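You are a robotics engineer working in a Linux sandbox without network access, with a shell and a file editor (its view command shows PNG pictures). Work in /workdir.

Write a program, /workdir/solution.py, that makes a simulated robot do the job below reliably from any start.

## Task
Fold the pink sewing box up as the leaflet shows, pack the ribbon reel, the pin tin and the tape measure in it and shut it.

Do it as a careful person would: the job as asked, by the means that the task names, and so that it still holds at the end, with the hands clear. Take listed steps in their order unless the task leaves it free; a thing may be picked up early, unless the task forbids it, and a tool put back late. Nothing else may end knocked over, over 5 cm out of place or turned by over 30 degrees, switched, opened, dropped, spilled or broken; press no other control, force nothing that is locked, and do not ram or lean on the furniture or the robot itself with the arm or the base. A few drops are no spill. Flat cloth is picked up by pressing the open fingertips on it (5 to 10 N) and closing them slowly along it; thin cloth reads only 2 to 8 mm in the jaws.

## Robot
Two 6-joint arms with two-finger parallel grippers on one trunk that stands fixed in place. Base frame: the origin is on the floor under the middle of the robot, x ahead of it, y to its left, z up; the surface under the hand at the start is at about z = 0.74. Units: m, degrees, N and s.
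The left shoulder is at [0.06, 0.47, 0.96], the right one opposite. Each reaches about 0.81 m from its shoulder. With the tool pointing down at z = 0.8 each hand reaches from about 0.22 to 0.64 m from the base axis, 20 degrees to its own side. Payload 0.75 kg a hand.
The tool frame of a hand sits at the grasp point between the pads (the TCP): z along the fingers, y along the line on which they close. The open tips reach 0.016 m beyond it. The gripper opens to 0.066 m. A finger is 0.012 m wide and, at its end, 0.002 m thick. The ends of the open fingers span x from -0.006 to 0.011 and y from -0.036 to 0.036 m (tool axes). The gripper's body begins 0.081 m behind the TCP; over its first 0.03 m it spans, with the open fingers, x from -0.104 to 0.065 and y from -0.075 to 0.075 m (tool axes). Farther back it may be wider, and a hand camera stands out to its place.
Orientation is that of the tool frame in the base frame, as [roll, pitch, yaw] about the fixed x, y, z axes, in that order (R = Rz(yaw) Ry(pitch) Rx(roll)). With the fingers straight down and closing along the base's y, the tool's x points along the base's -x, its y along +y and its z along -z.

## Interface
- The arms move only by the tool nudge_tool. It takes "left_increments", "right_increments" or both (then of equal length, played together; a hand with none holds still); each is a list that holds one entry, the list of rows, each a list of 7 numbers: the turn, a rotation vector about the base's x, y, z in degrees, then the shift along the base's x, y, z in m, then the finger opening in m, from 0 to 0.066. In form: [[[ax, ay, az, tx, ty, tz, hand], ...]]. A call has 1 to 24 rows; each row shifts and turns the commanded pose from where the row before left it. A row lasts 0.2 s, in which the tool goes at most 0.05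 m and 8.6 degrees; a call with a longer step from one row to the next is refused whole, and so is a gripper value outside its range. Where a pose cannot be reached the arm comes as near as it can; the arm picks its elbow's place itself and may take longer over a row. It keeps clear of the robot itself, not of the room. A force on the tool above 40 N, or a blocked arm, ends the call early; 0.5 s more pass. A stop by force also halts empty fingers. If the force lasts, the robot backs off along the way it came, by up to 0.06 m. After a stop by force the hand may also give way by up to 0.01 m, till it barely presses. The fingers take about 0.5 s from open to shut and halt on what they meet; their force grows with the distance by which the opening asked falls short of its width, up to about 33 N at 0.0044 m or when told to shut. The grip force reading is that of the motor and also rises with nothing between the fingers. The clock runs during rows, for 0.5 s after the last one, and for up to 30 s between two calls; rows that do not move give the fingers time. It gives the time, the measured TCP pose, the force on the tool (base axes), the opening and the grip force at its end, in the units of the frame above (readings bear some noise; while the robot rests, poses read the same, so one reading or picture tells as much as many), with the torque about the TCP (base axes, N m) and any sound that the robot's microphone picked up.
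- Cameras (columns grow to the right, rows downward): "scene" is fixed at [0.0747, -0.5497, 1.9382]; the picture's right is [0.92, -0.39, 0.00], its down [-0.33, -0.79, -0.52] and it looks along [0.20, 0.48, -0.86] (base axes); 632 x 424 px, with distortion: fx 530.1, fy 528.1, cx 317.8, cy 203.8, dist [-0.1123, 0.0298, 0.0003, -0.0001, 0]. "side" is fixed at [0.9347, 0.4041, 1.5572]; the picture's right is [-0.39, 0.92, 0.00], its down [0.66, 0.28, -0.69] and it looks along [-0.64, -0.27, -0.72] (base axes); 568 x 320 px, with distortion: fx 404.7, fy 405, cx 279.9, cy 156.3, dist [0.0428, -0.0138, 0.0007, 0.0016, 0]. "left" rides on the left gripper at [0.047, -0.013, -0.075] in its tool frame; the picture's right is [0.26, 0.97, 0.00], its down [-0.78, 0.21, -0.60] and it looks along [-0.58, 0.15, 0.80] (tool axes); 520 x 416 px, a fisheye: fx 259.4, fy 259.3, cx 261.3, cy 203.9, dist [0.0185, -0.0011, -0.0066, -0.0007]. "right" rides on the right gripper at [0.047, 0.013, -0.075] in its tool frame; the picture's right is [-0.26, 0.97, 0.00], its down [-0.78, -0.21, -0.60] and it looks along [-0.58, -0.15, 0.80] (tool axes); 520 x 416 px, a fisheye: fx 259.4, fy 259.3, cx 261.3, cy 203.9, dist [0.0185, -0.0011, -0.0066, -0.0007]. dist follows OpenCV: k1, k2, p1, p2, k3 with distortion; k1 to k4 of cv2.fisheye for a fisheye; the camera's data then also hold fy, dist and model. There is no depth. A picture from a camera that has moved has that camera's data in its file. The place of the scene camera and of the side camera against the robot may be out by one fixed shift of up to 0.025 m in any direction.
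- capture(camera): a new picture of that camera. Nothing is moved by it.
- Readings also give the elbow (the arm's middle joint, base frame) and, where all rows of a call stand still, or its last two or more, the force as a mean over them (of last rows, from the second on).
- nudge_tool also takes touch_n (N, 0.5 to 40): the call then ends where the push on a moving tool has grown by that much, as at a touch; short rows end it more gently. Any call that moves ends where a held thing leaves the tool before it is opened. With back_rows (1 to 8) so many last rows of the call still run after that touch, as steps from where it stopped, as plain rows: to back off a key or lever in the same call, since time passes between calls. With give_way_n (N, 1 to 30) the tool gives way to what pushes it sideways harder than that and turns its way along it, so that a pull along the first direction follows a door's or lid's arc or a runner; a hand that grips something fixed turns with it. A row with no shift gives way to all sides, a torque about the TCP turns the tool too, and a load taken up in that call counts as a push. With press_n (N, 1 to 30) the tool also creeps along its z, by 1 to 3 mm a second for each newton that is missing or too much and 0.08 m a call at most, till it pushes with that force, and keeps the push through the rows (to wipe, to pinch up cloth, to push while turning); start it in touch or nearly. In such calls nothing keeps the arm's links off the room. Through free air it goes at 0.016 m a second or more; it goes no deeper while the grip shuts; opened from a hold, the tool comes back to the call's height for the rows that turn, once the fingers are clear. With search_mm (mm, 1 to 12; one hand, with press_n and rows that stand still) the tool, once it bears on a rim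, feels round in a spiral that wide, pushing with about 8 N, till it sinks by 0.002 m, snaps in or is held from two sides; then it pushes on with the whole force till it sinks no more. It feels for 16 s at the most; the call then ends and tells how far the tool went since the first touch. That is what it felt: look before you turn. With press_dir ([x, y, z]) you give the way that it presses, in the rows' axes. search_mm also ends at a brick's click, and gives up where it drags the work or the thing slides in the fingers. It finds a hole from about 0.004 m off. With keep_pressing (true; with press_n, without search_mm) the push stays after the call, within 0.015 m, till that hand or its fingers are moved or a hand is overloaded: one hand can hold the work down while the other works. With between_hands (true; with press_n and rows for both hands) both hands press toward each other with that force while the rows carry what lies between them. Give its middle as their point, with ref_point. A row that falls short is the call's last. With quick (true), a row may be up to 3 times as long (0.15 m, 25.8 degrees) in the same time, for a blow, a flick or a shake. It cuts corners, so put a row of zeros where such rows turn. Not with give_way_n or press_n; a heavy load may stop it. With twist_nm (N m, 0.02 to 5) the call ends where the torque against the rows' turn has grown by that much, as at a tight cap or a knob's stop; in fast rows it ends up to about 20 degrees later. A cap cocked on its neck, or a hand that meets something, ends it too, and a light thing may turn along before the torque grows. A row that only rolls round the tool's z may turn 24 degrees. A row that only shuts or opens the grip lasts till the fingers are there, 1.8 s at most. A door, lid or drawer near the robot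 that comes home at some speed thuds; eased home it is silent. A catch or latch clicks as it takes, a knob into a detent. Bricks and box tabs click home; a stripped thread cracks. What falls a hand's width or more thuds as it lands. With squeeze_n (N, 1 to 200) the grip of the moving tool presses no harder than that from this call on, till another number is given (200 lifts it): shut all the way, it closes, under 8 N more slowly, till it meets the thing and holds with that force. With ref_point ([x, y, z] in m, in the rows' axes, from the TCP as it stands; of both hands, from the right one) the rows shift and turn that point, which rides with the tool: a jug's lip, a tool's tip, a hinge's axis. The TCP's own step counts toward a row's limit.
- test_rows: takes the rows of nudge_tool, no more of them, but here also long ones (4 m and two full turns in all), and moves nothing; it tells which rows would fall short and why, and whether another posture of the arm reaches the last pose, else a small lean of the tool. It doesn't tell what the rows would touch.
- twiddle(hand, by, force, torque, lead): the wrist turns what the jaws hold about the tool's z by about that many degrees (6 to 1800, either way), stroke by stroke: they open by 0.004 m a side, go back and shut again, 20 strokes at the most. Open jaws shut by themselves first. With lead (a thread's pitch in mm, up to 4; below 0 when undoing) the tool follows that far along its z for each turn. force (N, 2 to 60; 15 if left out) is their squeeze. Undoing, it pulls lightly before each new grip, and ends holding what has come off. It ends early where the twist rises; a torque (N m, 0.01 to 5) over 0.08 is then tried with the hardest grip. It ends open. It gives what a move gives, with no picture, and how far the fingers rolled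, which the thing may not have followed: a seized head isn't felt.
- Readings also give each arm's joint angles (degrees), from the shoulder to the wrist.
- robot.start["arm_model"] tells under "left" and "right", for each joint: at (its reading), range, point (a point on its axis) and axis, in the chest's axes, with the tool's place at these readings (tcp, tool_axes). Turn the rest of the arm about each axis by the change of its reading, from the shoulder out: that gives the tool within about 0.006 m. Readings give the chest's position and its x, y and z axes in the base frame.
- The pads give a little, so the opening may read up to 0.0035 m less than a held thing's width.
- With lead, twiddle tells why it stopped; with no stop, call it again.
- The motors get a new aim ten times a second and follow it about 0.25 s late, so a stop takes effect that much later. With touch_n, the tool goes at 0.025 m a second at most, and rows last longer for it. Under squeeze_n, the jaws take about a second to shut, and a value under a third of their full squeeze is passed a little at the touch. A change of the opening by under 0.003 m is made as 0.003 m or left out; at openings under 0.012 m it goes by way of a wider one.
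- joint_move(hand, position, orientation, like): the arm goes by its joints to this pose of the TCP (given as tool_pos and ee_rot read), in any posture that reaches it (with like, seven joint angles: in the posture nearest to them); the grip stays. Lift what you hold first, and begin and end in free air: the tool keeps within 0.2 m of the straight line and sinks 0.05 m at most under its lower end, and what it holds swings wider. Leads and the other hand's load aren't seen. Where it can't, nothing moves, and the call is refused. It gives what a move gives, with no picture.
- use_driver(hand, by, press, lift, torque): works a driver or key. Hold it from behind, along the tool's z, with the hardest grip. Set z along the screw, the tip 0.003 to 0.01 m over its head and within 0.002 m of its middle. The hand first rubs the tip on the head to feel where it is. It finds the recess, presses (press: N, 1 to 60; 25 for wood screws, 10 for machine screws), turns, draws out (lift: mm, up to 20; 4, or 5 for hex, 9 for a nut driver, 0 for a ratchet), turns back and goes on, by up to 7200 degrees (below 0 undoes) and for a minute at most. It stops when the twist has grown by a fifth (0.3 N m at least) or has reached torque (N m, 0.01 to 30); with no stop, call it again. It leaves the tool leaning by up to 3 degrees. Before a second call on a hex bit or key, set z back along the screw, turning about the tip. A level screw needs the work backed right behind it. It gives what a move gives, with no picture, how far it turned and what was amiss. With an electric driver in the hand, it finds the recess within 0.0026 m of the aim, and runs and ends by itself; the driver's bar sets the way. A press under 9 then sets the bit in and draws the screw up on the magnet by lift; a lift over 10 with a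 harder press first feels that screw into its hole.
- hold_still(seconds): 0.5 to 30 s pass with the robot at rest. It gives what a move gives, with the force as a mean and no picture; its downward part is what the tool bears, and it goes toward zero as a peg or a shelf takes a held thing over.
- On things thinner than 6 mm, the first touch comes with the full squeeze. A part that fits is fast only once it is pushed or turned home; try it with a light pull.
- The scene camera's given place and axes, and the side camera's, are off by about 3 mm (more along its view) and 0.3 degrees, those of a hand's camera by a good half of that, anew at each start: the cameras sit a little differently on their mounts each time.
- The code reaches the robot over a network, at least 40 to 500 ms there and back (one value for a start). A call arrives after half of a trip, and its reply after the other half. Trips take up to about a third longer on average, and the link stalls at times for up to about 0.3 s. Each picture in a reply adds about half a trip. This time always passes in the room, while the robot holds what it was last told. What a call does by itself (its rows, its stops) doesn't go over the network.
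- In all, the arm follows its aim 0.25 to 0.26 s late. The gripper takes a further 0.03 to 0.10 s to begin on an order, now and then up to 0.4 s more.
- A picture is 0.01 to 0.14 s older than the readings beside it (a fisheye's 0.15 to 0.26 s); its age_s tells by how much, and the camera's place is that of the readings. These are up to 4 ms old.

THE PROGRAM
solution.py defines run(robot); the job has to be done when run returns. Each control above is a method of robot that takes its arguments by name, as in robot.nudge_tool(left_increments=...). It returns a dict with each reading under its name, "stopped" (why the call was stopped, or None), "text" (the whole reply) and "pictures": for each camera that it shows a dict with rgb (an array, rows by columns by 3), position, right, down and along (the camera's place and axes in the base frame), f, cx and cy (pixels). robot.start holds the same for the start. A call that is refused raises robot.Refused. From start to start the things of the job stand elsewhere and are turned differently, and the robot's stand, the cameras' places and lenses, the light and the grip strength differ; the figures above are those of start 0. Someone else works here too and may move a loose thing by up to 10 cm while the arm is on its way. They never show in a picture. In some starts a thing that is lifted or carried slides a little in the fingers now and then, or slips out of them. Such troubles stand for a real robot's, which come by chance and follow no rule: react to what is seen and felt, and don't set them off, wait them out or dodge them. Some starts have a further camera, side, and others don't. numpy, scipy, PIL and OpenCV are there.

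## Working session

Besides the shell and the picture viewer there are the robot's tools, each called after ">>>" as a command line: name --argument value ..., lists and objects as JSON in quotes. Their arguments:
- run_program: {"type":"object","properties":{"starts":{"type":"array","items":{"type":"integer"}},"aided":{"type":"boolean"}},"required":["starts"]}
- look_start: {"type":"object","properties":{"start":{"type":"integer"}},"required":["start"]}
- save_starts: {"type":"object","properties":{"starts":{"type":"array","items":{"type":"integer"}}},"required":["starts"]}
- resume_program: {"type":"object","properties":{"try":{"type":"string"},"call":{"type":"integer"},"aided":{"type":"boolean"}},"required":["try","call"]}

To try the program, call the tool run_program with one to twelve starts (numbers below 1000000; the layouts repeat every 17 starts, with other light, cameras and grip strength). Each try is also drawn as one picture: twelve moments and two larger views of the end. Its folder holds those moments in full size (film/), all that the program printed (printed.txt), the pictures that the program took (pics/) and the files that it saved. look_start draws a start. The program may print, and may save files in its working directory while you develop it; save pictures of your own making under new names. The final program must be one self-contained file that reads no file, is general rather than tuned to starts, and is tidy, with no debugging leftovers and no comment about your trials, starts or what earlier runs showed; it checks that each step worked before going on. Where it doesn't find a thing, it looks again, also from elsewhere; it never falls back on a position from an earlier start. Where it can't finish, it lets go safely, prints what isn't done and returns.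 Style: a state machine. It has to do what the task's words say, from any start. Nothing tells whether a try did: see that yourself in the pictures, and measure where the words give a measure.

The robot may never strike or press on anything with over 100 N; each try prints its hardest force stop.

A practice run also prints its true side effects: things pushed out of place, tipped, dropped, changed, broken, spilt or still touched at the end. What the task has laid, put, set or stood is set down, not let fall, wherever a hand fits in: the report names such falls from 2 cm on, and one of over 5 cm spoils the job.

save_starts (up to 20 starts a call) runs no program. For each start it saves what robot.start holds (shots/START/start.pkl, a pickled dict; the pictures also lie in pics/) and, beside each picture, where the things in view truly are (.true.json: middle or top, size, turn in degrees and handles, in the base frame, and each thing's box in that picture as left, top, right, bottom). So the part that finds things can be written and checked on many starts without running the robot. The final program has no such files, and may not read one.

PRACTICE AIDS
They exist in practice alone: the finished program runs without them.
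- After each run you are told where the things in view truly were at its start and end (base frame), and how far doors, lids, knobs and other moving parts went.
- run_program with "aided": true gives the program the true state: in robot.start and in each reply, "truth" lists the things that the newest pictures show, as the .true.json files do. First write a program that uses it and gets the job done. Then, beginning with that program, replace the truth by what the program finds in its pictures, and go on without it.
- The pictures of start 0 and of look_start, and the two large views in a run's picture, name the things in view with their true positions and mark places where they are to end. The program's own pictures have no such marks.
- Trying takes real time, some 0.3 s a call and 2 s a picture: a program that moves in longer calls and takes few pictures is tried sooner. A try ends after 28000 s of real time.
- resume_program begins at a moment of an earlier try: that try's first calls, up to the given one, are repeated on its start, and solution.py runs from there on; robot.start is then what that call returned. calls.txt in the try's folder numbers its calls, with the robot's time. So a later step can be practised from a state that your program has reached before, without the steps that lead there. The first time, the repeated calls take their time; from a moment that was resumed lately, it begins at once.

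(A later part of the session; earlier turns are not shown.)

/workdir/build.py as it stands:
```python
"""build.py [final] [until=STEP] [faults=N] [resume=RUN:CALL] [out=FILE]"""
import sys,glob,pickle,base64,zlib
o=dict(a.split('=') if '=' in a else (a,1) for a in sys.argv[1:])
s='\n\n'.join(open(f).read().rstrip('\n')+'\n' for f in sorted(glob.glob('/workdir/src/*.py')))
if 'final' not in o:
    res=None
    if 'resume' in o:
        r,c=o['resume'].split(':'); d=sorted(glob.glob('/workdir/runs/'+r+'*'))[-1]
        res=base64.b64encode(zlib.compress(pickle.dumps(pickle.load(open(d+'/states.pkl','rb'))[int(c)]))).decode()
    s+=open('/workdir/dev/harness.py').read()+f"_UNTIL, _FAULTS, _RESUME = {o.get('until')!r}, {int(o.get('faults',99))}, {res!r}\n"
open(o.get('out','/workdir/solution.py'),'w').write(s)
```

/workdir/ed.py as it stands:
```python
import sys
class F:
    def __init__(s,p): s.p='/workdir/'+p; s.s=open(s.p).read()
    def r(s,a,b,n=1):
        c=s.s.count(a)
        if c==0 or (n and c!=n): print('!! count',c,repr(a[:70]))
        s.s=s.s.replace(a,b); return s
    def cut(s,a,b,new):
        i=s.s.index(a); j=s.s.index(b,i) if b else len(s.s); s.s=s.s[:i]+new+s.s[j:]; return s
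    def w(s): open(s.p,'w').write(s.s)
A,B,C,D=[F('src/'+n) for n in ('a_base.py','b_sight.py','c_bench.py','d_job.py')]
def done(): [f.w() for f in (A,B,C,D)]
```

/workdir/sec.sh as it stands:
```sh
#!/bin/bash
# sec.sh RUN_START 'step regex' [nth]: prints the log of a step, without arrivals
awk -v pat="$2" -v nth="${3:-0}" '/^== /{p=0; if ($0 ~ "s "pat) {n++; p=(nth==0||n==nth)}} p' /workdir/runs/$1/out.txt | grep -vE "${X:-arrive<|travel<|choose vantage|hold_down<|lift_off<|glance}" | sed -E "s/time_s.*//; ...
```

>>> run_program --starts '[35,39,47,49]' --aided true

```text
start 35: the program ran to its end; ended at 144 s after 85 calls; force stops 0; side effects: none; picture: runs/045_start35/film.png
truly, at the start (base frame, m): pink sewing box middle [0.434, 0.162, 0.741], turned 10.0 degrees; ribbon reel middle [0.472, -0.26, 0.753], turned 107.0 degrees; pink sewing box inside top [0.433, 0.164, 0.743], turned 10.0 degrees; pin tin middle [0.548, -0.222, 0.753], turned 121.0 degrees; tape measure middle [0.623, -0.182, 0.753], turned 127.0 degrees; pink sewing box left side middle [0.319, 0.143, 0.741], turned to 0.0 degrees (shut 90.0, open 0.0); pink sewing box front wall middle [0.454, 0.042, 0.741], turned to -0.0 degrees (shut 90.0, open 0.0); pink sewing box left front ear middle [0.34, 0.022, 0.741], turned to -0.0 degrees (shut 90.0, open 0.0); pink sewing box wall top middle [0.459, 0.015, 0.741], turned to -0.0 degrees (shut 90.0, open 0.0); pink sewing box inner wall middle [0.463, -0.012, 0.741], turned to 0.0 degrees (shut 90.0, open 0.0); pink sewing box right side middle [0.548, 0.181, 0.741], turned to 0.0 degrees (shut 90.0, open 0.0); pink sewing box back wall middle [0.413, 0.282, 0.741], turned to -0.0 degrees (shut 90.0, open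 0.0); pink sewing box right front ear middle [0.569, 0.061, 0.741], turned to -0.0 degrees (shut 90.0, open 0.0); pink sewing box left back ear middle [0.299, 0.262, 0.741], turned to 0.0 degrees (shut 90.0, open 0.0); pink sewing box right back ear middle [0.528, 0.3, 0.741], turned to 0.0 degrees (shut 90.0, open 0.0); pink sewing box lid middle [0.394, 0.396, 0.741], turned to 0.0 degrees (shut 90.0, open 0.0)
truly, at the end (base frame, m): pink sewing box middle [0.395, 0.133, 0.742], turned 3.0 degrees; ribbon reel middle [0.472, -0.26, 0.753], turned 107.0 degrees; pink sewing box inside top [0.395, 0.134, 0.743], turned 3.0 degrees; pin tin middle [0.548, -0.222, 0.753], turned 121.0 degrees; tape measure middle [0.623, -0.182, 0.753], turned 127.0 degrees; pink sewing box inner wall middle [0.402, -0.013, 0.803], turned to 19.2 degrees (shut 90.0, open 0.0); pink sewing box wall top middle [0.402, -0.001, 0.779], turned to 1.4 degrees (shut 90.0, open 0.0); pink sewing box front wall middle [0.401, 0.019, 0.759], turned to 45.3 degrees (shut 90.0, open 0.0); notions tray middle [0.548, -0.222, 0.744], turned 117.0 degrees; pink sewing box left side middle [0.279, 0.127, 0.742], turned to 0.0 degrees (shut 90.0, open 0.0); pink sewing box left front ear middle [0.285, 0.004, 0.742], turned to 0.0 degrees (shut 90.0, open 0.0); pink sewing box back wall middle [0.388, 0.254, 0.741], turned to -0.0 degrees (shut 90.0, open 0.0); pink sewing box left back ear middle [0.272, 0.247, 0.742], turned to 0.0 degrees (shut 90.0, open 0.0); pink sewing box right side middle [0.511, 0.139, 0.742], turned to 0.0 degrees (shut 90.0, open 0.0); pink sewing box right front ear middle [0.517, 0.017, 0.742], turned to 0.0 degrees (shut 90.0, open 0.0); pink sewing box right back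 ear middle [0.504, 0.26, 0.742], turned to 0.0 degrees (shut 90.0, open 0.0)
truly, parts that move: pink sewing box left side turns from 90 (shut) to 0 (open) degrees: 0 at the start, 0 to 0 on the way, 0 at the end; pink sewing box front wall turns from 90 (shut) to 0 (open) degrees: -0 at the start, -0 to 85.1 on the way, 45.3 at the end; pink sewing box left front ear turns from 90 (shut) to 0 (open) degrees: -0 at the start, -0 to -0 on the way, 0 at the end; pink sewing box wall top turns from 90 (shut) to 0 (open) degrees: -0 at the start, -1.2 to 7.5 on the way, 1.4 at the end; pink sewing box inner wall turns from 90 (shut) to 0 (open) degrees: 0 at the start, 0 to 30.6 on the way, 19.2 at the end; pink sewing box right side turns from 90 (shut) to 0 (open) degrees: 0 at the start, 0 to 0 on the way, 0 at the end; pink sewing box back wall turns from 90 (shut) to 0 (open) degrees: -0 at the start, -0 to -0 on the way, -0 at the end; pink sewing box right front ear turns from 90 (shut) to 0 (open) degrees: -0 at the start, -0 to -0 on the way, 0 at the end

start 39: the program ran to its end; ended at 147 s after 89 calls; force stops 0; side effects: none; picture: runs/045_start39/film.png
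truly, at the start (base frame, m): pink sewing box middle [0.355, 0.1, 0.741], turned 15.0 degrees; ribbon reel middle [0.288, -0.29, 0.753], turned 64.0 degrees; pink sewing box inside top [0.354, 0.101, 0.743], turned 15.0 degrees; pin tin middle [0.37, -0.313, 0.753], turned 78.0 degrees; tape measure middle [0.452, -0.334, 0.753], turned 84.0 degrees; pink sewing box left front ear middle [0.275, -0.049, 0.741], turned to -0.0 degrees (shut 90.0, open 0.0); pink sewing box left side middle [0.243, 0.069, 0.741], turned to 0.0 degrees (shut 90.0, open 0.0); pink sewing box front wall middle [0.386, -0.017, 0.741], turned to -0.0 degrees (shut 90.0, open 0.0); pink sewing box wall top middle [0.394, -0.044, 0.741], turned to -0.0 degrees (shut 90.0, open 0.0); pink sewing box inner wall middle [0.401, -0.071, 0.741], turned to 0.0 degrees (shut 90.0, open 0.0); notions tray middle [0.37, -0.313, 0.744], turned 74.0 degrees; pink sewing box left back ear middle [0.211, 0.186, 0.741], turned to 0.0 degrees (shut 90.0, open 0.0); pink sewing box right front ear middle [0.499, 0.012, 0.741], turned to -0.0 degrees (shut 90.0, open 0.0); pink sewing box back wall middle [0.323, 0.217, 0.741], turned to -0.0 degrees (shut 90.0, open 0.0); pink sewing box right side middle [0.467, 0.13, 0.741], turned to 0.0 degrees (shut 90.0, open 0.0); pink sewing box right back ear middle [0.435, 0.247, 0.741], turned to 0.0 degrees (shut 90.0, open 0.0)
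truly, at the end (base frame, m): pink sewing box middle [0.375, 0.131, 0.742], turned 6.0 degrees; ribbon reel middle [0.288, -0.29, 0.753], turned 64.0 degrees; pink sewing box inside top [0.374, 0.133, 0.743], turned 6.0 degrees; pin tin middle [0.37, -0.313, 0.753], turned 78.0 degrees; tape measure middle [0.452, -0.334, 0.753], turned 84.0 degrees; notions tray middle [0.37, -0.313, 0.744], turned 74.0 degrees; pink sewing box inner wall middle [0.389, -0.014, 0.803], turned to 19.3 degrees (shut 90.0, open 0.0); pink sewing box wall top middle [0.388, -0.002, 0.779], turned to 1.4 degrees (shut 90.0, open 0.0); pink sewing box front wall middle [0.386, 0.018, 0.759], turned to 44.9 degrees (shut 90.0, open 0.0); pink sewing box left side middle [0.259, 0.12, 0.742], turned to 0.0 degrees (shut 90.0, open 0.0); pink sewing box left front ear middle [0.272, -0.002, 0.742], turned to 0.0 degrees (shut 90.0, open 0.0); pink sewing box back wall middle [0.362, 0.252, 0.741], turned to -0.0 degrees (shut 90.0, open 0.0); pink sewing box left back ear middle [0.247, 0.24, 0.742], turned to 0.0 degrees (shut 90.0, open 0.0); pink sewing box right side middle [0.49, 0.143, 0.742], turned to 0.0 degrees (shut 90.0, open 0.0); pink sewing box right front ear middle [0.502, 0.021, 0.742], turned to 0.0 degrees (shut 90.0, open 0.0); pink sewing box right back ear middle [0.478, 0.263, 0.742], turned to 0.0 degrees (shut 90.0, open 0.0)
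truly, parts that move: pink sewing box left front ear turns from 90 (shut) to 0 (open) degrees: -0 at the start, -0 to -0 on the way, 0 at the end; pink sewing box left side turns from 90 (shut) to 0 (open) degrees: 0 at the start, 0 to 0 on the way, 0 at the end; pink sewing box front wall turns from 90 (shut) to 0 (open) degrees: -0 at the start, -0 to 84.6 on the way, 44.9 at the end; pink sewing box wall top turns from 90 (shut) to 0 (open) degrees: -0 at the start, -1.3 to 7.3 on the way, 1.4 at the end; pink sewing box inner wall turns from 90 (shut) to 0 (open) degrees: 0 at the start, 0 to 30.3 on the way, 19.3 at the end; pink sewing box left back ear turns from 90 (shut) to 0 (open) degrees: 0 at the start, 0 to 0 on the way, 0 at the end; pink sewing box right front ear turns from 90 (shut) to 0 (open) degrees: -0 at the start, -0 to -0 on the way, 0 at the end; pink sewing box back wall turns from 90 (shut) to 0 (open) degrees: -0 at the start, -0 to -0 on the way, -0 at the end

start 47: the program ran to its end; ended at 162 s after 108 calls; force stops 0; side effects: none; picture: runs/045_start47/film.png
truly, at the start (base frame, m): pink sewing box middle [0.35, 0.156, 0.741], turned 28.0 degrees; ribbon reel middle [0.476, -0.2, 0.753], turned -51.0 degrees; pink sewing box inside top [0.349, 0.158, 0.743], turned 28.0 degrees; pin tin middle [0.42, -0.264, 0.753], turned -37.0 degrees; tape measure middle [0.367, -0.33, 0.753], turned -31.0 degrees; notions tray middle [0.42, -0.264, 0.744], turned -41.0 degrees; pink sewing box left side middle [0.247, 0.102, 0.741], turned to 0.0 degrees (shut 90.0, open 0.0); pink sewing box left front ear middle [0.305, -0.006, 0.741], turned to -0.0 degrees (shut 90.0, open 0.0); pink sewing box front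 wall middle [0.407, 0.049, 0.741], turned to -0.0 degrees (shut 90.0, open 0.0); pink sewing box wall top middle [0.42, 0.025, 0.741], turned to -0.0 degrees (shut 90.0, open 0.0); pink sewing box inner wall middle [0.433, 0.0, 0.741], turned to 0.0 degrees (shut 90.0, open 0.0); pink sewing box left back ear middle [0.191, 0.208, 0.741], turned to 0.0 degrees (shut 90.0, open 0.0); pink sewing box back wall middle [0.293, 0.263, 0.741], turned to -0.0 degrees (shut 90.0, open 0.0); pink sewing box right side middle [0.452, 0.211, 0.741], turned to 0.0 degrees (shut 90.0, open 0.0); pink sewing box right front ear middle [0.51, 0.103, 0.741], turned to -0.0 degrees (shut 90.0, open 0.0); pink sewing box right back ear middle [0.395, 0.317, 0.741], turned to 0.0 degrees (shut 90.0, open 0.0)
truly, at the end (base frame, m): pink sewing box middle [0.378, 0.133, 0.742], turned 5.0 degrees; ribbon reel middle [0.476, -0.2, 0.753], turned -51.0 degrees; pink sewing box inside top [0.378, 0.135, 0.743], turned 5.0 degrees; pin tin middle [0.42, -0.264, 0.753], turned -37.0 degrees; tape measure middle [0.367, -0.33, 0.753], turned -31.0 degrees; notions tray middle [0.42, -0.264, 0.744], turned -41.0 degrees; pink sewing box inner wall middle [0.39, -0.01, 0.804], turned to 19.0 degrees (shut 90.0, open 0.0); pink sewing box wall top middle [0.389, 0.001, 0.78], turned to 1.4 degrees (shut 90.0, open 0.0); pink sewing box front wall middle [0.388, 0.02, 0.759], turned to 46.5 degrees (shut 90.0, open 0.0); pink sewing box left side middle [0.262, 0.124, 0.742], turned to 0.0 degrees (shut 90.0, open 0.0); pink sewing box left front ear middle [0.273, 0.002, 0.742], turned to 0.0 degrees (shut 90.0, open 0.0); pink sewing box back wall middle [0.368, 0.254, 0.742], turned to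 0.0 degrees (shut 90.0, open 0.0); pink sewing box left back ear middle [0.253, 0.244, 0.742], turned to 0.0 degrees (shut 90.0, open 0.0); pink sewing box right side middle [0.494, 0.143, 0.742], turned to 0.0 degrees (shut 90.0, open 0.0); pink sewing box right front ear middle [0.504, 0.021, 0.742], turned to 0.0 degrees (shut 90.0, open 0.0); pink sewing box right back ear middle [0.484, 0.263, 0.742], turned to 0.0 degrees (shut 90.0, open 0.0)
truly, parts that move: pink sewing box left side turns from 90 (shut) to 0 (open) degrees: 0 at the start, 0 to 0 on the way, 0 at the end; pink sewing box left front ear turns from 90 (shut) to 0 (open) degrees: -0 at the start, -0 to -0 on the way, 0 at the end; pink sewing box front wall turns from 90 (shut) to 0 (open) degrees: -0 at the start, -0 to 88.2 on the way, 46.5 at the end; pink sewing box wall top turns from 90 (shut) to 0 (open) degrees: -0 at the start, -0 to 14.5 on the way, 1.4 at the end; pink sewing box inner wall turns from 90 (shut) to 0 (open) degrees: 0 at the start, 0 to 40.6 on the way, 19 at the end; pink sewing box left back ear turns from 90 (shut) to 0 (open) degrees: 0 at the start, 0 to 0 on the way, 0 at the end; pink sewing box back wall turns from 90 (shut) to 0 (open) degrees: -0 at the start, -0 to -0 on the way, 0 at the end; pink sewing box right side turns from 90 (shut) to 0 (open) degrees: 0 at the start, 0 to 0 on the way, 0 at the end

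start 49: the program ran to its end; ended at 118 s after 80 calls; force stops 0; side effects: none; picture: runs/045_start49/film.png
truly, at the start (base frame, m): pink sewing box middle [0.403, 0.082, 0.741], turned -2.0 degrees; ribbon reel middle [0.492, -0.251, 0.753], turned -86.0 degrees; pink sewing box inside top [0.404, 0.084, 0.743], turned -2.0 degrees; pin tin middle [0.409, -0.272, 0.753], turned -72.0 degrees; tape measure middle [0.328, -0.295, 0.753], turned -66.0 degrees; notions tray middle [0.409, -0.272, 0.744], turned -76.0 degrees; pink sewing box left side middle [0.287, 0.086, 0.741], turned to 0.0 degrees (shut 90.0, open 0.0); pink sewing box front wall middle [0.399, -0.039, 0.741], turned to -0.0 degrees (shut 90.0, open 0.0); pink sewing box left front ear middle [0.283, -0.037, 0.741], turned to -0.0 degrees (shut 90.0, open 0.0); pink sewing box wall top middle [0.399, -0.067, 0.741], turned to -0.0 degrees (shut 90.0, open 0.0); pink sewing box back wall middle [0.407, 0.203, 0.741], turned to -0.0 degrees (shut 90.0, open 0.0); pink sewing box left back ear middle [0.292, 0.206, 0.741], turned to 0.0 degrees (shut 90.0, open 0.0); pink sewing box inner wall middle [0.398, -0.095, 0.741], turned to 0.0 degrees (shut 90.0, open 0.0); pink sewing box right side middle [0.52, 0.078, 0.741], turned to 0.0 degrees (shut 90.0, open 0.0); pink sewing box right front ear middle [0.515, -0.044, 0.741], turned to -0.0 degrees (shut 90.0, open 0.0); pink sewing box right back ear middle [0.523, 0.199, 0.741], turned to 0.0 degrees (shut 90.0, open 0.0)
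truly, at the end (base frame, m): pink sewing box middle [0.389, 0.132, 0.742], turned 3.0 degrees; ribbon reel middle [0.492, -0.251, 0.753], turned -86.0 degrees; pink sewing box inside top [0.388, 0.134, 0.743], turned 3.0 degrees; pin tin middle [0.409, -0.272, 0.753], turned -72.0 degrees; tape measure middle [0.328, -0.295, 0.753], turned -66.0 degrees; notions tray middle [0.409, -0.272, 0.744], turned -76.0 degrees; pink sewing box inner wall middle [0.397, -0.01, 0.806], turned to 19.4 degrees (shut 90.0, open 0.0); pink sewing box wall top middle [0.396, 0.001, 0.781], turned to 1.4 degrees (shut 90.0, open 0.0); pink sewing box front wall middle [0.395, 0.019, 0.76], turned to 47.9 degrees (shut 90.0, open 0.0); pink sewing box left side middle [0.273, 0.126, 0.742], turned to 0.0 degrees (shut 90.0, open 0.0); pink sewing box left front ear middle [0.28, 0.004, 0.742], turned to 0.0 degrees (shut 90.0, open 0.0); pink sewing box back wall middle [0.382, 0.254, 0.741], turned to -0.0 degrees (shut 90.0, open 0.0); pink sewing box left back ear middle [0.266, 0.246, 0.742], turned to 0.0 degrees (shut 90.0, open 0.0); pink sewing box right side middle [0.505, 0.139, 0.742], turned to 0.0 degrees (shut 90.0, open 0.0); pink sewing box right front ear middle [0.511, 0.017, 0.742], turned to 0.0 degrees (shut 90.0, open 0.0); pink sewing box right back ear middle [0.497, 0.26, 0.742], turned to 0.0 degrees (shut 90.0, open 0.0)
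truly, parts that move: pink sewing box left side turns from 90 (shut) to 0 (open) degrees: 0 at the start, 0 to 0 on the way, 0 at the end; pink sewing box front wall turns from 90 (shut) to 0 (open) degrees: -0 at the start, -0 to 90.5 on the way, 47.9 at the end; pink sewing box left front ear turns from 90 (shut) to 0 (open) degrees: -0 at the start, -0 to -0 on the way, 0 at the end; pink sewing box wall top turns from 90 (shut) to 0 (open) degrees: -0 at the start, -0 to 14.8 on the way, 1.4 at the end; pink sewing box back wall turns from 90 (shut) to 0 (open) degrees: -0 at the start, -0 to -0 on the way, -0 at the end; pink sewing box left back ear turns from 90 (shut) to 0 (open) degrees: 0 at the start, 0 to 0 on the way, 0 at the end; pink sewing box inner wall turns from 90 (shut) to 0 (open) degrees: 0 at the start, 0 to 41.1 on the way, 19.4 at the end; pink sewing box right side turns from 90 (shut) to 0 (open) degrees: 0 at the start, 0 to 0 on the way, 0 at the end
```

```bash
cd /workdir; for s in 35 39 47 49; do S='s/\|L[^|]*//' W=200 ./sec.sh 045_start$s 'kink|front' | grep -v '^=='; echo; done
```

```text
   choose __init__<front_edge<kink:1359 right [[0 -200] 24 12 -90] 11 reach 
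  52 78s land<front_edge<kink:1359 |R [8 -177 18] e[2 4 6] F[-11 -11 12] w66.0 ||
  53 81s bear_on<kink:1360 |R [6 -169 17] e[0 2 0] F[-5 -24 8] w66.0 ||
  54 87s kink:1361 |R [-7 -134 66] e[-13 22 11] F[-3 -5 -3] w66.0 || in:17
  55 89s kink:1363 |R [7 -176 111] e[1 5 4] F[1 2 -6] w66.0 ||
  LOOK 1 v28 share 0.89  (393 135 3.0) d(-0 0 0.0) to:12/-1 in:0/17
   choose __init__<front_edge<front:1370 right [[0 -200] 24 12 -90] 11 reach 
  74 119s land<front_edge<front:1370 |R [6 -179 17] e[0 2 6] F[-7 -7 13] w66.0 ||
  75 122s front:1378 |R [4 -165 17] e[-2 -2 0] F[-6 -11 7] w66.0 ||
  77 130s front:1379 |R [1 -53 103] e[-4 0 1] F[-9 -16 1] w66.0 || fr:85 to:7 in:30
  78 133s front:1381 |R [3 -170 76] e[-2 1 -1] F[10 10 -4] w66.0 || fr:45 to:1 in:19
  LOOK 2 v35 share 0.86  (395 133 3.1) d(-0 0 0.1) fr:45/45 to:19/1 in:0/19
stopped for development

   choose __init__<front_edge<kink:1359 right [[0 -200] 24 12 -90] 16 straight 
  56 83s land<front_edge<kink:1359 |R [7 -179 18] e[1 1 7] F[-14 -15 16] w66.1 ||
  57 86s bear_on<kink:1360 |R [5 -167 18] e[-1 3 0] F[-6 -19 9] w66.1 ||
  58 91s kink:1361 |R [-5 -135 63] e[-11 19 8] F[-3 -5 -4] w66.1 || in:18
  59 94s kink:1363 |R [7 -178 108] e[1 2 0] F[-2 -1 -7] w66.1 ||
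  LOOK 1 v30 share 0.83  (375 128 5.2) d(1 -3 -0.8) to:12/-1 in:0/18
   choose __init__<front_edge<front:1370 right [[0 -200] 24 12 -90] 16 straight 
  78 123s land<front_edge<front:1370 |R [8 -181 18] e[3 0 7] F[-10 -10 14] w66.1 ||
  79 126s front:1378 |R [8 -166 18] e[2 -3 0] F[-9 -11 5] w66.1 ||
  81 134s front:1379 |R [7 -53 105] e[1 0 2] F[-11 -16 1] w66.1 || fr:85 to:7 in:30
  82 137s front:1381 |R [8 -171 79] e[2 0 1] F[10 10 -4] w66.1 || fr:45 to:1 in:19
  LOOK 2 v37 share 0.80  (376 128 5.3) d(1 -3 -0.7) fr:46/45 to:18/1 in:0/19
stopped for development

   choose __init__<front_edge<kink:1359 right [[0 -200] 24 12 -90] 13 straight 
  77 101s land<front_edge<kink:1359 |R [7 -180 17] e[1 1 6] F[-10 -10 13] w66.0 ||
  78 103s bear_on<kink:1360 |R [3 -166 17] e[-3 5 0] F[-8 -19 8] w66.0 ||
  79 108s kink:1361 |R [4 -147 58] e[-2 7 4] F[1 -9 -2] w66.0 || to:14 in:41
  80 111s kink:1363 |R [7 -181 105] e[1 -2 -2] F[-1 -1 -8] w66.0 || to:1 in:19
  LOOK 3 v42 share 0.92  (368 134 4.8) d(-8 -1 -0.2) to:17/1 in:0/19
   choose __init__<front_edge<front:1370 right [[0 -200] 24 12 -90] 14 straight 
  97 139s land<front_edge<front:1370 |R [7 -179 17] e[1 2 6] F[-13 -13 12] w66.0 ||
  98 141s front:1378 |R [9 -165 17] e[3 -2 1] F[-8 -11 4] w66.0 ||
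  100 149s front:1379 |R [9 -48 103] e[3 2 3] F[-10 -17 1] w66.0 || fr:88 to:7 in:29
  101 151s front:1381 |R [7 -170 76] e[1 0 -1] F[10 11 -4] w66.0 || fr:47 to:1 in:19
  LOOK 4 v49 share 0.88  (370 132 4.9) d(-8 -1 -0.1) fr:47/46 to:18/1 in:0/19
stopped for development

   choose __init__<front_edge<kink:1359 right [[0 -200] 24 12 -90] 13 straight 
  48 62s land<front_edge<kink:1359 |R [6 -181 16] e[0 0 5] F[-13 -13 15] w66.0 ||
  49 64s bear_on<kink:1360 |R [2 -167 16] e[-4 3 0] F[-6 -19 6] w66.0 ||
  50 69s kink:1361 |R [2 -147 59] e[-4 8 5] F[2 -8 -4] w66.0 || to:15 in:41
  51 72s kink:1363 |R [6 -181 106] e[1 -1 0] F[-1 -1 -7] w66.0 || to:1 in:19
  LOOK 1 v28 share 0.93  (389 127 3.0) d(0 -5 -0.0) to:17/1 in:0/19
   choose __init__<front_edge<front:1370 right [[0 -200] 24 12 -90] 13 straight 
  69 97s land<front_edge<front:1370 |R [5 -181 16] e[-1 0 5] F[-2 -6 13] w66.0 ||
  70 99s front:1378 |R [5 -164 16] e[-1 -1 0] F[-7 -10 6] w66.0 ||
  72 107s front:1379 |R [6 -47 102] e[0 4 2] F[5 4 4] w66.0 || fr:90 to:6 in:27
  73 109s front:1381 |R [5 -170 75] e[-1 1 -1] F[10 10 -5] w66.0 || fr:48 to:1 in:19
  LOOK 2 v35 share 0.91  (388 128 2.9) d(-1 -4 -0.1) fr:53/48 to:12/1 in:0/19
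stopped for development
```

```bash
cd /workdir; cat > _e.py <<'EOF'
from ed import *
D.r("""step=0.003)
                    for angle, inward, onward in ((10, 10, 0), (20, 11, 0), (30, 12, -2), (42, 13, -5))], dict(rows=6))""",
"""step=0.004)
                    for angle, inward, onward in ((10, 9, 0), (20, 7, 0), (30, 7, 0), (42, 7, -1))], dict(rows=4))""")
D.r("""        rise = [(low, 90, 3, 0), (62, 98, 3, 5), (76, 114, 3, 5), (82, 124, 3, 5)]
        fall = [(78, 126, 3, 2), (60, 127, 3, 2), (40, 127, 6, 2), (12, 126, 9, 2)]
""","""        rise = [(low, 90, 3, 0), (62, 98, 3, 5), (76, 111, 3, 5), (83, 117, 3, 5)]
        fall = [(83, 117, 3, 1), (79, 126, 3, 1), (70, 127, 3, 2), (58, 127, 3, 2), (40, 127, 6, 2), (12, 126, 9, 2)]
""")
D.r("zip(fall, (6, 6, 3, 3))","zip(fall, (14, 15, 14, 9, 4, 3))")
done()
EOF
python3 _e.py; cat > dev/only.py <<'EOF'
def next_step(job):
    for s in (('calibrate',), ('survey',), ('kink',), ('front',), ('knee',)):
        if s not in job.done: return s
    raise _Stop
EOF
grep '^==' runs/045_start35/out.txt runs/045_start49/out.txt | grep front
```

```text
runs/045_start35/out.txt:== call 62 98s front 
runs/045_start49/out.txt:== call 58 80s front 
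```

```bash
cd /workdir; python3 build.py faults=1 resume=045_start35:62; cat dev/only.py >> solution.py
```

```text
(no output)
```

>>> resume_program --try "045_start35" --call 62 --aided true

```text
start 35: the program ran to its end; ended at 188 s after 44 calls; force stops 0; side effects: none; picture: runs/046_start35/film.png
truly, at the start (base frame, m): pink sewing box middle [0.434, 0.162, 0.741], turned 10.0 degrees; ribbon reel middle [0.472, -0.26, 0.753], turned 107.0 degrees; pink sewing box inside top [0.433, 0.164, 0.743], turned 10.0 degrees; pin tin middle [0.548, -0.222, 0.753], turned 121.0 degrees; tape measure middle [0.623, -0.182, 0.753], turned 127.0 degrees; pink sewing box left side middle [0.319, 0.143, 0.741], turned to 0.0 degrees (shut 90.0, open 0.0); pink sewing box front wall middle [0.454, 0.042, 0.741], turned to -0.0 degrees (shut 90.0, open 0.0); pink sewing box left front ear middle [0.34, 0.022, 0.741], turned to -0.0 degrees (shut 90.0, open 0.0); pink sewing box wall top middle [0.459, 0.015, 0.741], turned to -0.0 degrees (shut 90.0, open 0.0); pink sewing box inner wall middle [0.463, -0.012, 0.741], turned to 0.0 degrees (shut 90.0, open 0.0); pink sewing box right side middle [0.548, 0.181, 0.741], turned to 0.0 degrees (shut 90.0, open 0.0); pink sewing box back wall middle [0.413, 0.282, 0.741], turned to -0.0 degrees (shut 90.0, open 0.0); pink sewing box right front ear middle [0.569, 0.061, 0.741], turned to -0.0 degrees (shut 90.0, open 0.0); pink sewing box left back ear middle [0.299, 0.262, 0.741], turned to 0.0 degrees (shut 90.0, open 0.0); pink sewing box right back ear middle [0.528, 0.3, 0.741], turned to 0.0 degrees (shut 90.0, open 0.0); pink sewing box lid middle [0.394, 0.396, 0.741], turned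 to 0.0 degrees (shut 90.0, open 0.0)
truly, at the end (base frame, m): pink sewing box middle [0.396, 0.146, 0.742], turned 2.0 degrees; ribbon reel middle [0.472, -0.26, 0.753], turned 107.0 degrees; pink sewing box inside top [0.396, 0.147, 0.743], turned 2.0 degrees; pin tin middle [0.548, -0.222, 0.753], turned 121.0 degrees; tape measure middle [0.623, -0.182, 0.753], turned 127.0 degrees; pink sewing box inner wall middle [0.402, 0.0, 0.795], turned to 52.7 degrees (shut 90.0, open 0.0); notions tray middle [0.548, -0.222, 0.744], turned 117.0 degrees; pink sewing box wall top middle [0.402, 0.005, 0.769], turned to 1.2 degrees (shut 90.0, open 0.0); pink sewing box left side middle [0.28, 0.141, 0.742], turned to 0.3 degrees (shut 90.0, open 0.0); pink sewing box front wall middle [0.401, 0.028, 0.754], turned to 31.7 degrees (shut 90.0, open 0.0); pink sewing box left front ear middle [0.286, 0.019, 0.742], turned to 0.0 degrees (shut 90.0, open 0.0); pink sewing box back wall middle [0.391, 0.267, 0.742], turned to -0.0 degrees (shut 90.0, open 0.0); pink sewing box left back ear middle [0.276, 0.262, 0.742], turned to 1.3 degrees (shut 90.0, open 0.0); pink sewing box right side middle [0.512, 0.15, 0.742], turned to 0.2 degrees (shut 90.0, open 0.0); pink sewing box right front ear middle [0.517, 0.028, 0.742], turned to 0.0 degrees (shut 90.0, open 0.0); pink sewing box right back ear middle [0.507, 0.271, 0.742], turned to 1.3 degrees (shut 90.0, open 0.0)
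truly, parts that move: pink sewing box left side turns from 90 (shut) to 0 (open) degrees: 0 at the start, 0 to 0.3 on the way, 0.3 at the end; pink sewing box front wall turns from 90 (shut) to 0 (open) degrees: -0 at the start, -0 to 84.3 on the way, 31.7 at the end; pink sewing box left front ear turns from 90 (shut) to 0 (open) degrees: -0 at the start, -0 to -0 on the way, 0 at the end; pink sewing box wall top turns from 90 (shut) to 0 (open) degrees: -0 at the start, -1.2 to 13.6 on the way, 1.2 at the end; pink sewing box inner wall turns from 90 (shut) to 0 (open) degrees: 0 at the start, 0 to 95.3 on the way, 52.7 at the end; pink sewing box right side turns from 90 (shut) to 0 (open) degrees: 0 at the start, 0 to 0.2 on the way, 0.2 at the end; pink sewing box back wall turns from 90 (shut) to 0 (open) degrees: -0 at the start, -0.1 to 1.4 on the way, -0 at the end; pink sewing box right front ear turns from 90 (shut) to 0 (open) degrees: -0 at the start, -0 to -0 on the way, 0 at the end
```

```bash
cd /workdir; W=200 ./sec.sh 046_start35 'knee'
```

```text
== call 85 141s knee 
   choose knee:1404 left [10 40 -1] 21 straight 
  90 156s knee:1407 |L [10 -133 73] e[0 0 1] F[5 -15 -5] w60.1 ||
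  91 158s grip_card<knee:1408 |L [11 -134 74] e[1 -1 2] F[-5 13 4] w1.9 || fr:47 to:8 in:34
  92 161s knee:1409 |L [9 -85 92] e[-1 -1 1] F[3 -11 -6] w1.9 || box+[-1 8 0] tilt2 fr:76 in:31
  93 163s knee:1411 |L [8 -81 83] e[-2 3 -4] F[1 0 14] w2.2 || box+[-1 4 -1] in:34
  94 165s knee:1411 |L [8 -79 80] e[-2 2 -4] F[3 -4 16] w2.2 || fr:73 to:12 in:42
  95 166s knee:1411 |L [8 -86 77] e[-2 2 -5] F[-2 4 14] w2.2 || fr:65 in:50
  96 168s knee:1411 |L [8 -96 72] e[-2 2 -5] F[-2 5 10] w1.9 || fr:54 in:60
  97 169s knee:1411 |L [9 -104 65] e[-1 2 -2] F[-4 7 8] w1.9 || box+[0 2 1] fr:42 in:71
  98 171s knee:1411 |L [11 -112 47] e[1 2 0] F[-3 6 8] w1.9 || box+[1 3 0] fr:19 in:95
  100 178s knee:1412 |L [-10 -133 89] e[0 0 2] F[5 -14 -4] w39.7 || box+[4 -6 -1] fr:32 to:1 in:53
  LOOK 1 v7 share 0.88  (396 145 2.4) d(0 -1 0.4) fr:26/32 to:55/1 in:6/53
stopped for development
```

```bash
cd /workdir; cat > _e.py <<'EOF'
from ed import *
D.r("""        rise = [(low, 90, 3, 0), (62, 98, 3, 5), (76, 111, 3, 5), (83, 117, 3, 5)]
        fall = [(83, 117, 3, 1), (79, 126, 3, 1), (70, 127, 3, 2), (58, 127, 3, 2), (40, 127, 6, 2), (12, 126, 9, 2)]
""","""        rise = [(low, 90, 3, 0), (62, 98, 3, 5), (76, 114, 3, 5), (82, 124, 3, 5)]
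        fall = [(78, 126, 3, 2), (60, 127, 3, 2), (40, 127, 6, 2), (12, 126, 9, 2)]
""")
D.r("zip(fall, (14, 15, 14, 9, 4, 3))","zip(fall, (7, 7, 3, 3))")
done()
EOF
python3 _e.py; python3 build.py faults=1; cat >> solution.py <<'EOF'
def next_step(job):
    for s in (('calibrate',), ('survey',), ('kink',)):
        if s not in job.done: return s
    raise _Stop
EOF
```

```text
(no output)
```

>>> run_program --starts '[35,39,47,50]' --aided true

```text
start 35: the program ran to its end; ended at 98 s after 62 calls; force stops 0; side effects: none; picture: runs/047_start35/film.png
truly, at the start (base frame, m): pink sewing box middle [0.434, 0.162, 0.741], turned 10.0 degrees; ribbon reel middle [0.472, -0.26, 0.753], turned 107.0 degrees; pink sewing box inside top [0.433, 0.164, 0.743], turned 10.0 degrees; pin tin middle [0.548, -0.222, 0.753], turned 121.0 degrees; tape measure middle [0.623, -0.182, 0.753], turned 127.0 degrees; pink sewing box left side middle [0.319, 0.143, 0.741], turned to 0.0 degrees (shut 90.0, open 0.0); pink sewing box front wall middle [0.454, 0.042, 0.741], turned to -0.0 degrees (shut 90.0, open 0.0); pink sewing box left front ear middle [0.34, 0.022, 0.741], turned to -0.0 degrees (shut 90.0, open 0.0); pink sewing box wall top middle [0.459, 0.015, 0.741], turned to -0.0 degrees (shut 90.0, open 0.0); pink sewing box inner wall middle [0.463, -0.012, 0.741], turned to 0.0 degrees (shut 90.0, open 0.0); pink sewing box right side middle [0.548, 0.181, 0.741], turned to 0.0 degrees (shut 90.0, open 0.0); pink sewing box back wall middle [0.413, 0.282, 0.741], turned to -0.0 degrees (shut 90.0, open 0.0); pink sewing box right front ear middle [0.569, 0.061, 0.741], turned to -0.0 degrees (shut 90.0, open 0.0); pink sewing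 box left back ear middle [0.299, 0.262, 0.741], turned to 0.0 degrees (shut 90.0, open 0.0); pink sewing box right back ear middle [0.528, 0.3, 0.741], turned to 0.0 degrees (shut 90.0, open 0.0); pink sewing box lid middle [0.394, 0.396, 0.741], turned to 0.0 degrees (shut 90.0, open 0.0)
truly, at the end (base frame, m): pink sewing box middle [0.394, 0.138, 0.741], turned 3.0 degrees; ribbon reel middle [0.472, -0.26, 0.753], turned 107.0 degrees; pink sewing box inside top [0.394, 0.139, 0.743], turned 3.0 degrees; pin tin middle [0.548, -0.222, 0.753], turned 121.0 degrees; tape measure middle [0.623, -0.182, 0.753], turned 127.0 degrees; notions tray middle [0.548, -0.222, 0.744], turned 117.0 degrees; pink sewing box left side middle [0.278, 0.132, 0.742], turned to 0.0 degrees (shut 90.0, open 0.0); pink sewing box front wall middle [0.4, 0.016, 0.742], turned to 0.7 degrees (shut 90.0, open 0.0); pink sewing box left front ear middle [0.284, 0.01, 0.742], turned to 0.0 degrees (shut 90.0, open 0.0); pink sewing box back wall middle [0.388, 0.259, 0.742], turned to 0.0 degrees (shut 90.0, open 0.0); pink sewing box wall top middle [0.401, -0.011, 0.742], turned to 0.7 degrees (shut 90.0, open 0.0); pink sewing box left back ear middle [0.273, 0.253, 0.742], turned to 0.0 degrees (shut 90.0, open 0.0); pink sewing box inner wall middle [0.402, -0.038, 0.749], turned to 14.6 degrees (shut 90.0, open 0.0); pink sewing box right side middle [0.51, 0.143, 0.742], turned to 0.0 degrees (shut 90.0, open 0.0); pink sewing box right front ear middle [0.515, 0.021, 0.742], turned to 0.0 degrees (shut 90.0, open 0.0); pink sewing box right back ear middle [0.504, 0.263, 0.742], turned to 0.0 degrees (shut 90.0, open 0.0)
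truly, parts that move: pink sewing box left side turns from 90 (shut) to 0 (open) degrees: 0 at the start, 0 to 0 on the way, 0 at the end; pink sewing box front wall turns from 90 (shut) to 0 (open) degrees: -0 at the start, -0 to 0.7 on the way, 0.7 at the end; pink sewing box left front ear turns from 90 (shut) to 0 (open) degrees: -0 at the start, -0 to -0 on the way, 0 at the end; pink sewing box wall top turns from 90 (shut) to 0 (open) degrees: -0 at the start, -0 to 0.7 on the way, 0.7 at the end; pink sewing box inner wall turns from 90 (shut) to 0 (open) degrees: 0 at the start, 0 to 14.6 on the way, 14.6 at the end; pink sewing box right side turns from 90 (shut) to 0 (open) degrees: 0 at the start, 0 to 0 on the way, 0 at the end; pink sewing box back wall turns from 90 (shut) to 0 (open) degrees: -0 at the start, -0 to -0 on the way, 0 at the end; pink sewing box right front ear turns from 90 (shut) to 0 (open) degrees: -0 at the start, -0 to -0 on the way, 0 at the end

start 39: the program ran to its end; ended at 100 s after 64 calls; force stops 0; side effects: none; picture: runs/047_start39/film.png
truly, at the start (base frame, m): pink sewing box middle [0.355, 0.1, 0.741], turned 15.0 degrees; ribbon reel middle [0.288, -0.29, 0.753], turned 64.0 degrees; pink sewing box inside top [0.354, 0.101, 0.743], turned 15.0 degrees; pin tin middle [0.37, -0.313, 0.753], turned 78.0 degrees; tape measure middle [0.452, -0.334, 0.753], turned 84.0 degrees; pink sewing box left front ear middle [0.275, -0.049, 0.741], turned to -0.0 degrees (shut 90.0, open 0.0); pink sewing box left side middle [0.243, 0.069, 0.741], turned to 0.0 degrees (shut 90.0, open 0.0); pink sewing box front wall middle [0.386, -0.017, 0.741], turned to -0.0 degrees (shut 90.0,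 open 0.0); pink sewing box wall top middle [0.394, -0.044, 0.741], turned to -0.0 degrees (shut 90.0, open 0.0); pink sewing box inner wall middle [0.401, -0.071, 0.741], turned to 0.0 degrees (shut 90.0, open 0.0); notions tray middle [0.37, -0.313, 0.744], turned 74.0 degrees; pink sewing box left back ear middle [0.211, 0.186, 0.741], turned to 0.0 degrees (shut 90.0, open 0.0); pink sewing box right front ear middle [0.499, 0.012, 0.741], turned to -0.0 degrees (shut 90.0, open 0.0); pink sewing box back wall middle [0.323, 0.217, 0.741], turned to -0.0 degrees (shut 90.0, open 0.0); pink sewing box right side middle [0.467, 0.13, 0.741], turned to 0.0 degrees (shut 90.0, open 0.0); pink sewing box right back ear middle [0.435, 0.247, 0.741], turned to 0.0 degrees (shut 90.0, open 0.0)
truly, at the end (base frame, m): pink sewing box middle [0.374, 0.134, 0.742], turned 7.0 degrees; ribbon reel middle [0.288, -0.29, 0.753], turned 64.0 degrees; pink sewing box inside top [0.374, 0.136, 0.743], turned 7.0 degrees; pin tin middle [0.37, -0.313, 0.753], turned 78.0 degrees; tape measure middle [0.452, -0.334, 0.753], turned 84.0 degrees; notions tray middle [0.37, -0.313, 0.744], turned 74.0 degrees; pink sewing box left side middle [0.259, 0.119, 0.742], turned to 0.0 degrees (shut 90.0, open 0.0); pink sewing box front wall middle [0.39, 0.014, 0.742], turned to 0.1 degrees (shut 90.0, open 0.0); pink sewing box left front ear middle [0.275, -0.002, 0.742], turned to 0.0 degrees (shut 90.0, open 0.0); pink sewing box back wall middle [0.358, 0.255, 0.741], turned to -0.0 degrees (shut 90.0, open 0.0); pink sewing box inner wall middle [0.396, -0.039, 0.751], turned to 6.4 degrees (shut 90.0, open 0.0); pink sewing box wall top middle [0.393, -0.014, 0.742], turned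 to 13.1 degrees (shut 90.0, open 0.0); pink sewing box left back ear middle [0.244, 0.239, 0.742], turned to 0.0 degrees (shut 90.0, open 0.0); pink sewing box right side middle [0.489, 0.149, 0.742], turned to 0.0 degrees (shut 90.0, open 0.0); pink sewing box right front ear middle [0.505, 0.028, 0.742], turned to 0.0 degrees (shut 90.0, open 0.0); pink sewing box right back ear middle [0.474, 0.269, 0.742], turned to 0.0 degrees (shut 90.0, open 0.0)
truly, parts that move: pink sewing box left front ear turns from 90 (shut) to 0 (open) degrees: -0 at the start, -0 to -0 on the way, 0 at the end; pink sewing box left side turns from 90 (shut) to 0 (open) degrees: 0 at the start, 0 to 0 on the way, 0 at the end; pink sewing box front wall turns from 90 (shut) to 0 (open) degrees: -0 at the start, -0 to 0.5 on the way, 0.1 at the end; pink sewing box wall top turns from 90 (shut) to 0 (open) degrees: -0 at the start, -0 to 31.9 on the way, 13.1 at the end; pink sewing box inner wall turns from 90 (shut) to 0 (open) degrees: 0 at the start, 0 to 18.9 on the way, 6.4 at the end; pink sewing box left back ear turns from 90 (shut) to 0 (open) degrees: 0 at the start, 0 to 0 on the way, 0 at the end; pink sewing box right front ear turns from 90 (shut) to 0 (open) degrees: -0 at the start, -0 to -0 on the way, 0 at the end; pink sewing box back wall turns from 90 (shut) to 0 (open) degrees: -0 at the start, -0 to -0 on the way, -0 at the end

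start 47: the program ran to its end; ended at 123 s after 88 calls; force stops 0; side effects: none; picture: runs/047_start47/film.png
truly, at the start (base frame, m): pink sewing box middle [0.35, 0.156, 0.741], turned 28.0 degrees; ribbon reel middle [0.476, -0.2, 0.753], turned -51.0 degrees; pink sewing box inside top [0.349, 0.158, 0.743], turned 28.0 degrees; pin tin middle [0.42, -0.264, 0.753], turned -37.0 degrees; tape measure middle [0.367, -0.33, 0.753], turned -31.0 degrees; notions tray middle [0.42, -0.264, 0.744], turned -41.0 degrees; pink sewing box left side middle [0.247, 0.102, 0.741], turned to 0.0 degrees (shut 90.0, open 0.0); pink sewing box left front ear middle [0.305, -0.006, 0.741], turned to -0.0 degrees (shut 90.0, open 0.0); pink sewing box front wall middle [0.407, 0.049, 0.741], turned to -0.0 degrees (shut 90.0, open 0.0); pink sewing box wall top middle [0.42, 0.025, 0.741], turned to -0.0 degrees (shut 90.0, open 0.0); pink sewing box inner wall middle [0.433, 0.0, 0.741], turned to 0.0 degrees (shut 90.0, open 0.0); pink sewing box left back ear middle [0.191, 0.208, 0.741], turned to 0.0 degrees (shut 90.0, open 0.0); pink sewing box back wall middle [0.293, 0.263, 0.741], turned to -0.0 degrees (shut 90.0, open 0.0); pink sewing box right side middle [0.452, 0.211, 0.741], turned to 0.0 degrees (shut 90.0, open 0.0); pink sewing box right front ear middle [0.51, 0.103, 0.741], turned to -0.0 degrees (shut 90.0, open 0.0); pink sewing box right back ear middle [0.395, 0.317, 0.741], turned to 0.0 degrees (shut 90.0, open 0.0)
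truly, at the end (base frame, m): pink sewing box middle [0.38, 0.134, 0.742], turned 5.0 degrees; ribbon reel middle [0.476, -0.2, 0.753], turned -51.0 degrees; pink sewing box inside top [0.379, 0.136, 0.743], turned 5.0 degrees; pin tin middle [0.42, -0.264, 0.753], turned -37.0 degrees; tape measure middle [0.367, -0.33, 0.753], turned -31.0 degrees; notions tray middle [0.42, -0.264, 0.744], turned -41.0 degrees; pink sewing box left side middle [0.264, 0.124, 0.742], turned to 0.0 degrees (shut 90.0, open 0.0); pink sewing box front wall middle [0.391, 0.013, 0.742], turned to 0.0 degrees (shut 90.0, open 0.0); pink sewing box left front ear middle [0.275, 0.002, 0.742], turned to 0.0 degrees (shut 90.0, open 0.0); pink sewing box back wall middle [0.369, 0.255, 0.741], turned to -0.0 degrees (shut 90.0, open 0.0); pink sewing box wall top middle [0.393, -0.014, 0.742], turned to 4.7 degrees (shut 90.0, open 0.0); pink sewing box inner wall middle [0.395, -0.04, 0.751], turned to 17.7 degrees (shut 90.0, open 0.0); pink sewing box left back ear middle [0.253, 0.244, 0.742], turned to 0.0 degrees (shut 90.0, open 0.0); pink sewing box right side middle [0.495, 0.145, 0.742], turned to 0.0 degrees (shut 90.0, open 0.0); pink sewing box right front ear middle [0.506, 0.023, 0.742], turned to 0.1 degrees (shut 90.0, open 0.0); pink sewing box right back ear middle [0.484, 0.265, 0.742], turned to 0.0 degrees (shut 90.0, open 0.0)
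truly, parts that move: pink sewing box left side turns from 90 (shut) to 0 (open) degrees: 0 at the start, 0 to 0 on the way, 0 at the end; pink sewing box left front ear turns from 90 (shut) to 0 (open) degrees: -0 at the start, -0 to -0 on the way, 0 at the end; pink sewing box front wall turns from 90 (shut) to 0 (open) degrees: -0 at the start, -0 to 0.8 on the way, 0 at the end; pink sewing box wall top turns from 90 (shut) to 0 (open) degrees: -0 at the start, -0 to 16.9 on the way, 4.7 at the end; pink sewing box inner wall turns from 90 (shut) to 0 (open) degrees: 0 at the start, 0 to 39.2 on the way, 17.7 at the end; pink sewing box left back ear turns from 90 (shut) to 0 (open) degrees: 0 at the start, 0 to 0 on the way, 0 at the end; pink sewing box back wall turns from 90 (shut) to 0 (open) degrees: -0 at the start, -0 to -0 on the way, -0 at the end; pink sewing box right side turns from 90 (shut) to 0 (open) degrees: 0 at the start, 0 to 0 on the way, 0 at the end

start 50: the program ran to its end; ended at 121 s after 88 calls; force stops 0; side effects: notions tray was pushed out of place; picture: runs/047_start50/film.png
truly, at the start (base frame, m): pink sewing box middle [0.5, 0.267, 0.741], turned -9.0 degrees; ribbon reel middle [0.505, -0.165, 0.753], turned -133.0 degrees; pink sewing box inside top [0.5, 0.268, 0.743], turned -9.0 degrees; pin tin middle [0.434, -0.118, 0.753], turned -119.0 degrees; tape measure middle [0.362, -0.074, 0.753], turned -113.0 degrees; pink sewing box left front ear middle [0.367, 0.163, 0.741], turned to -0.0 degrees (shut 90.0, open 0.0); pink sewing box left side middle [0.385, 0.284, 0.741], turned to 0.0 degrees (shut 90.0, open 0.0); notions tray middle [0.434, -0.118, 0.744], turned -123.0 degrees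; pink sewing box front wall middle [0.482, 0.147, 0.741], turned to -0.0 degrees (shut 90.0, open 0.0); pink sewing box wall top middle [0.478, 0.119, 0.741], turned to -0.0 degrees (shut 90.0, open 0.0); pink sewing box inner wall middle [0.474, 0.092, 0.741], turned to 0.0 degrees (shut 90.0, open 0.0); pink sewing box left back ear middle [0.403, 0.403, 0.741], turned to 0.0 degrees (shut 90.0, open 0.0); pink sewing box right front ear middle [0.597, 0.128, 0.741], turned to -0.0 degrees (shut 90.0, open 0.0); pink sewing box back wall middle [0.518, 0.387, 0.741], turned to -0.0 degrees (shut 90.0, open 0.0); pink sewing box right side middle [0.615, 0.249, 0.741], turned to 0.0 degrees (shut 90.0, open 0.0); pink sewing box right back ear middle [0.633, 0.369, 0.741], turned to 0.0 degrees (shut 90.0, open 0.0)
truly, at the end (base frame, m): pink sewing box middle [0.401, 0.14, 0.742], turned 2.0 degrees; ribbon reel middle [0.504, -0.292, 0.753], turned -133.0 degrees; pink sewing box inside top [0.401, 0.142, 0.743], turned 2.0 degrees; pin tin middle [0.433, -0.246, 0.753], turned -119.0 degrees; tape measure middle [0.361, -0.202, 0.753], turned -113.0 degrees; notions tray middle [0.433, -0.246, 0.744], turned -123.0 degrees; pink sewing box left side middle [0.285, 0.135, 0.742], turned to 0.0 degrees (shut 90.0, open 0.0); pink sewing box front wall middle [0.406, 0.019, 0.742], turned to 0.0 degrees (shut 90.0, open 0.0); pink sewing box left front ear middle [0.29, 0.013, 0.742], turned to 0.0 degrees (shut 90.0, open 0.0); pink sewing box wall top middle [0.408, -0.009, 0.742], turned to 10.7 degrees (shut 90.0, open 0.0); pink sewing box back wall middle [0.396, 0.261, 0.742], turned to -0.0 degrees (shut 90.0, open 0.0); pink sewing box left back ear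 middle [0.28, 0.256, 0.742], turned to 0.0 degrees (shut 90.0, open 0.0); pink sewing box inner wall middle [0.409, -0.035, 0.75], turned to 7.2 degrees (shut 90.0, open 0.0); pink sewing box right side middle [0.517, 0.145, 0.742], turned to 0.0 degrees (shut 90.0, open 0.0); pink sewing box right front ear middle [0.522, 0.023, 0.742], turned to 0.0 degrees (shut 90.0, open 0.0); pink sewing box right back ear middle [0.512, 0.266, 0.742], turned to 0.0 degrees (shut 90.0, open 0.0)
truly, parts that move: pink sewing box left front ear turns from 90 (shut) to 0 (open) degrees: -0 at the start, -0 to -0 on the way, 0 at the end; pink sewing box left side turns from 90 (shut) to 0 (open) degrees: 0 at the start, 0 to 0 on the way, 0 at the end; pink sewing box front wall turns from 90 (shut) to 0 (open) degrees: -0 at the start, -0 to 1.4 on the way, 0 at the end; pink sewing box wall top turns from 90 (shut) to 0 (open) degrees: -0 at the start, -0 to 27.6 on the way, 10.7 at the end; pink sewing box inner wall turns from 90 (shut) to 0 (open) degrees: 0 at the start, 0 to 20.7 on the way, 7.2 at the end; pink sewing box left back ear turns from 90 (shut) to 0 (open) degrees: 0 at the start, 0 to 0 on the way, 0 at the end; pink sewing box right front ear turns from 90 (shut) to 0 (open) degrees: -0 at the start, -0 to -0 on the way, 0 at the end; pink sewing box back wall turns from 90 (shut) to 0 (open) degrees: -0 at the start, -0 to -0 on the way, -0 at the end
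```

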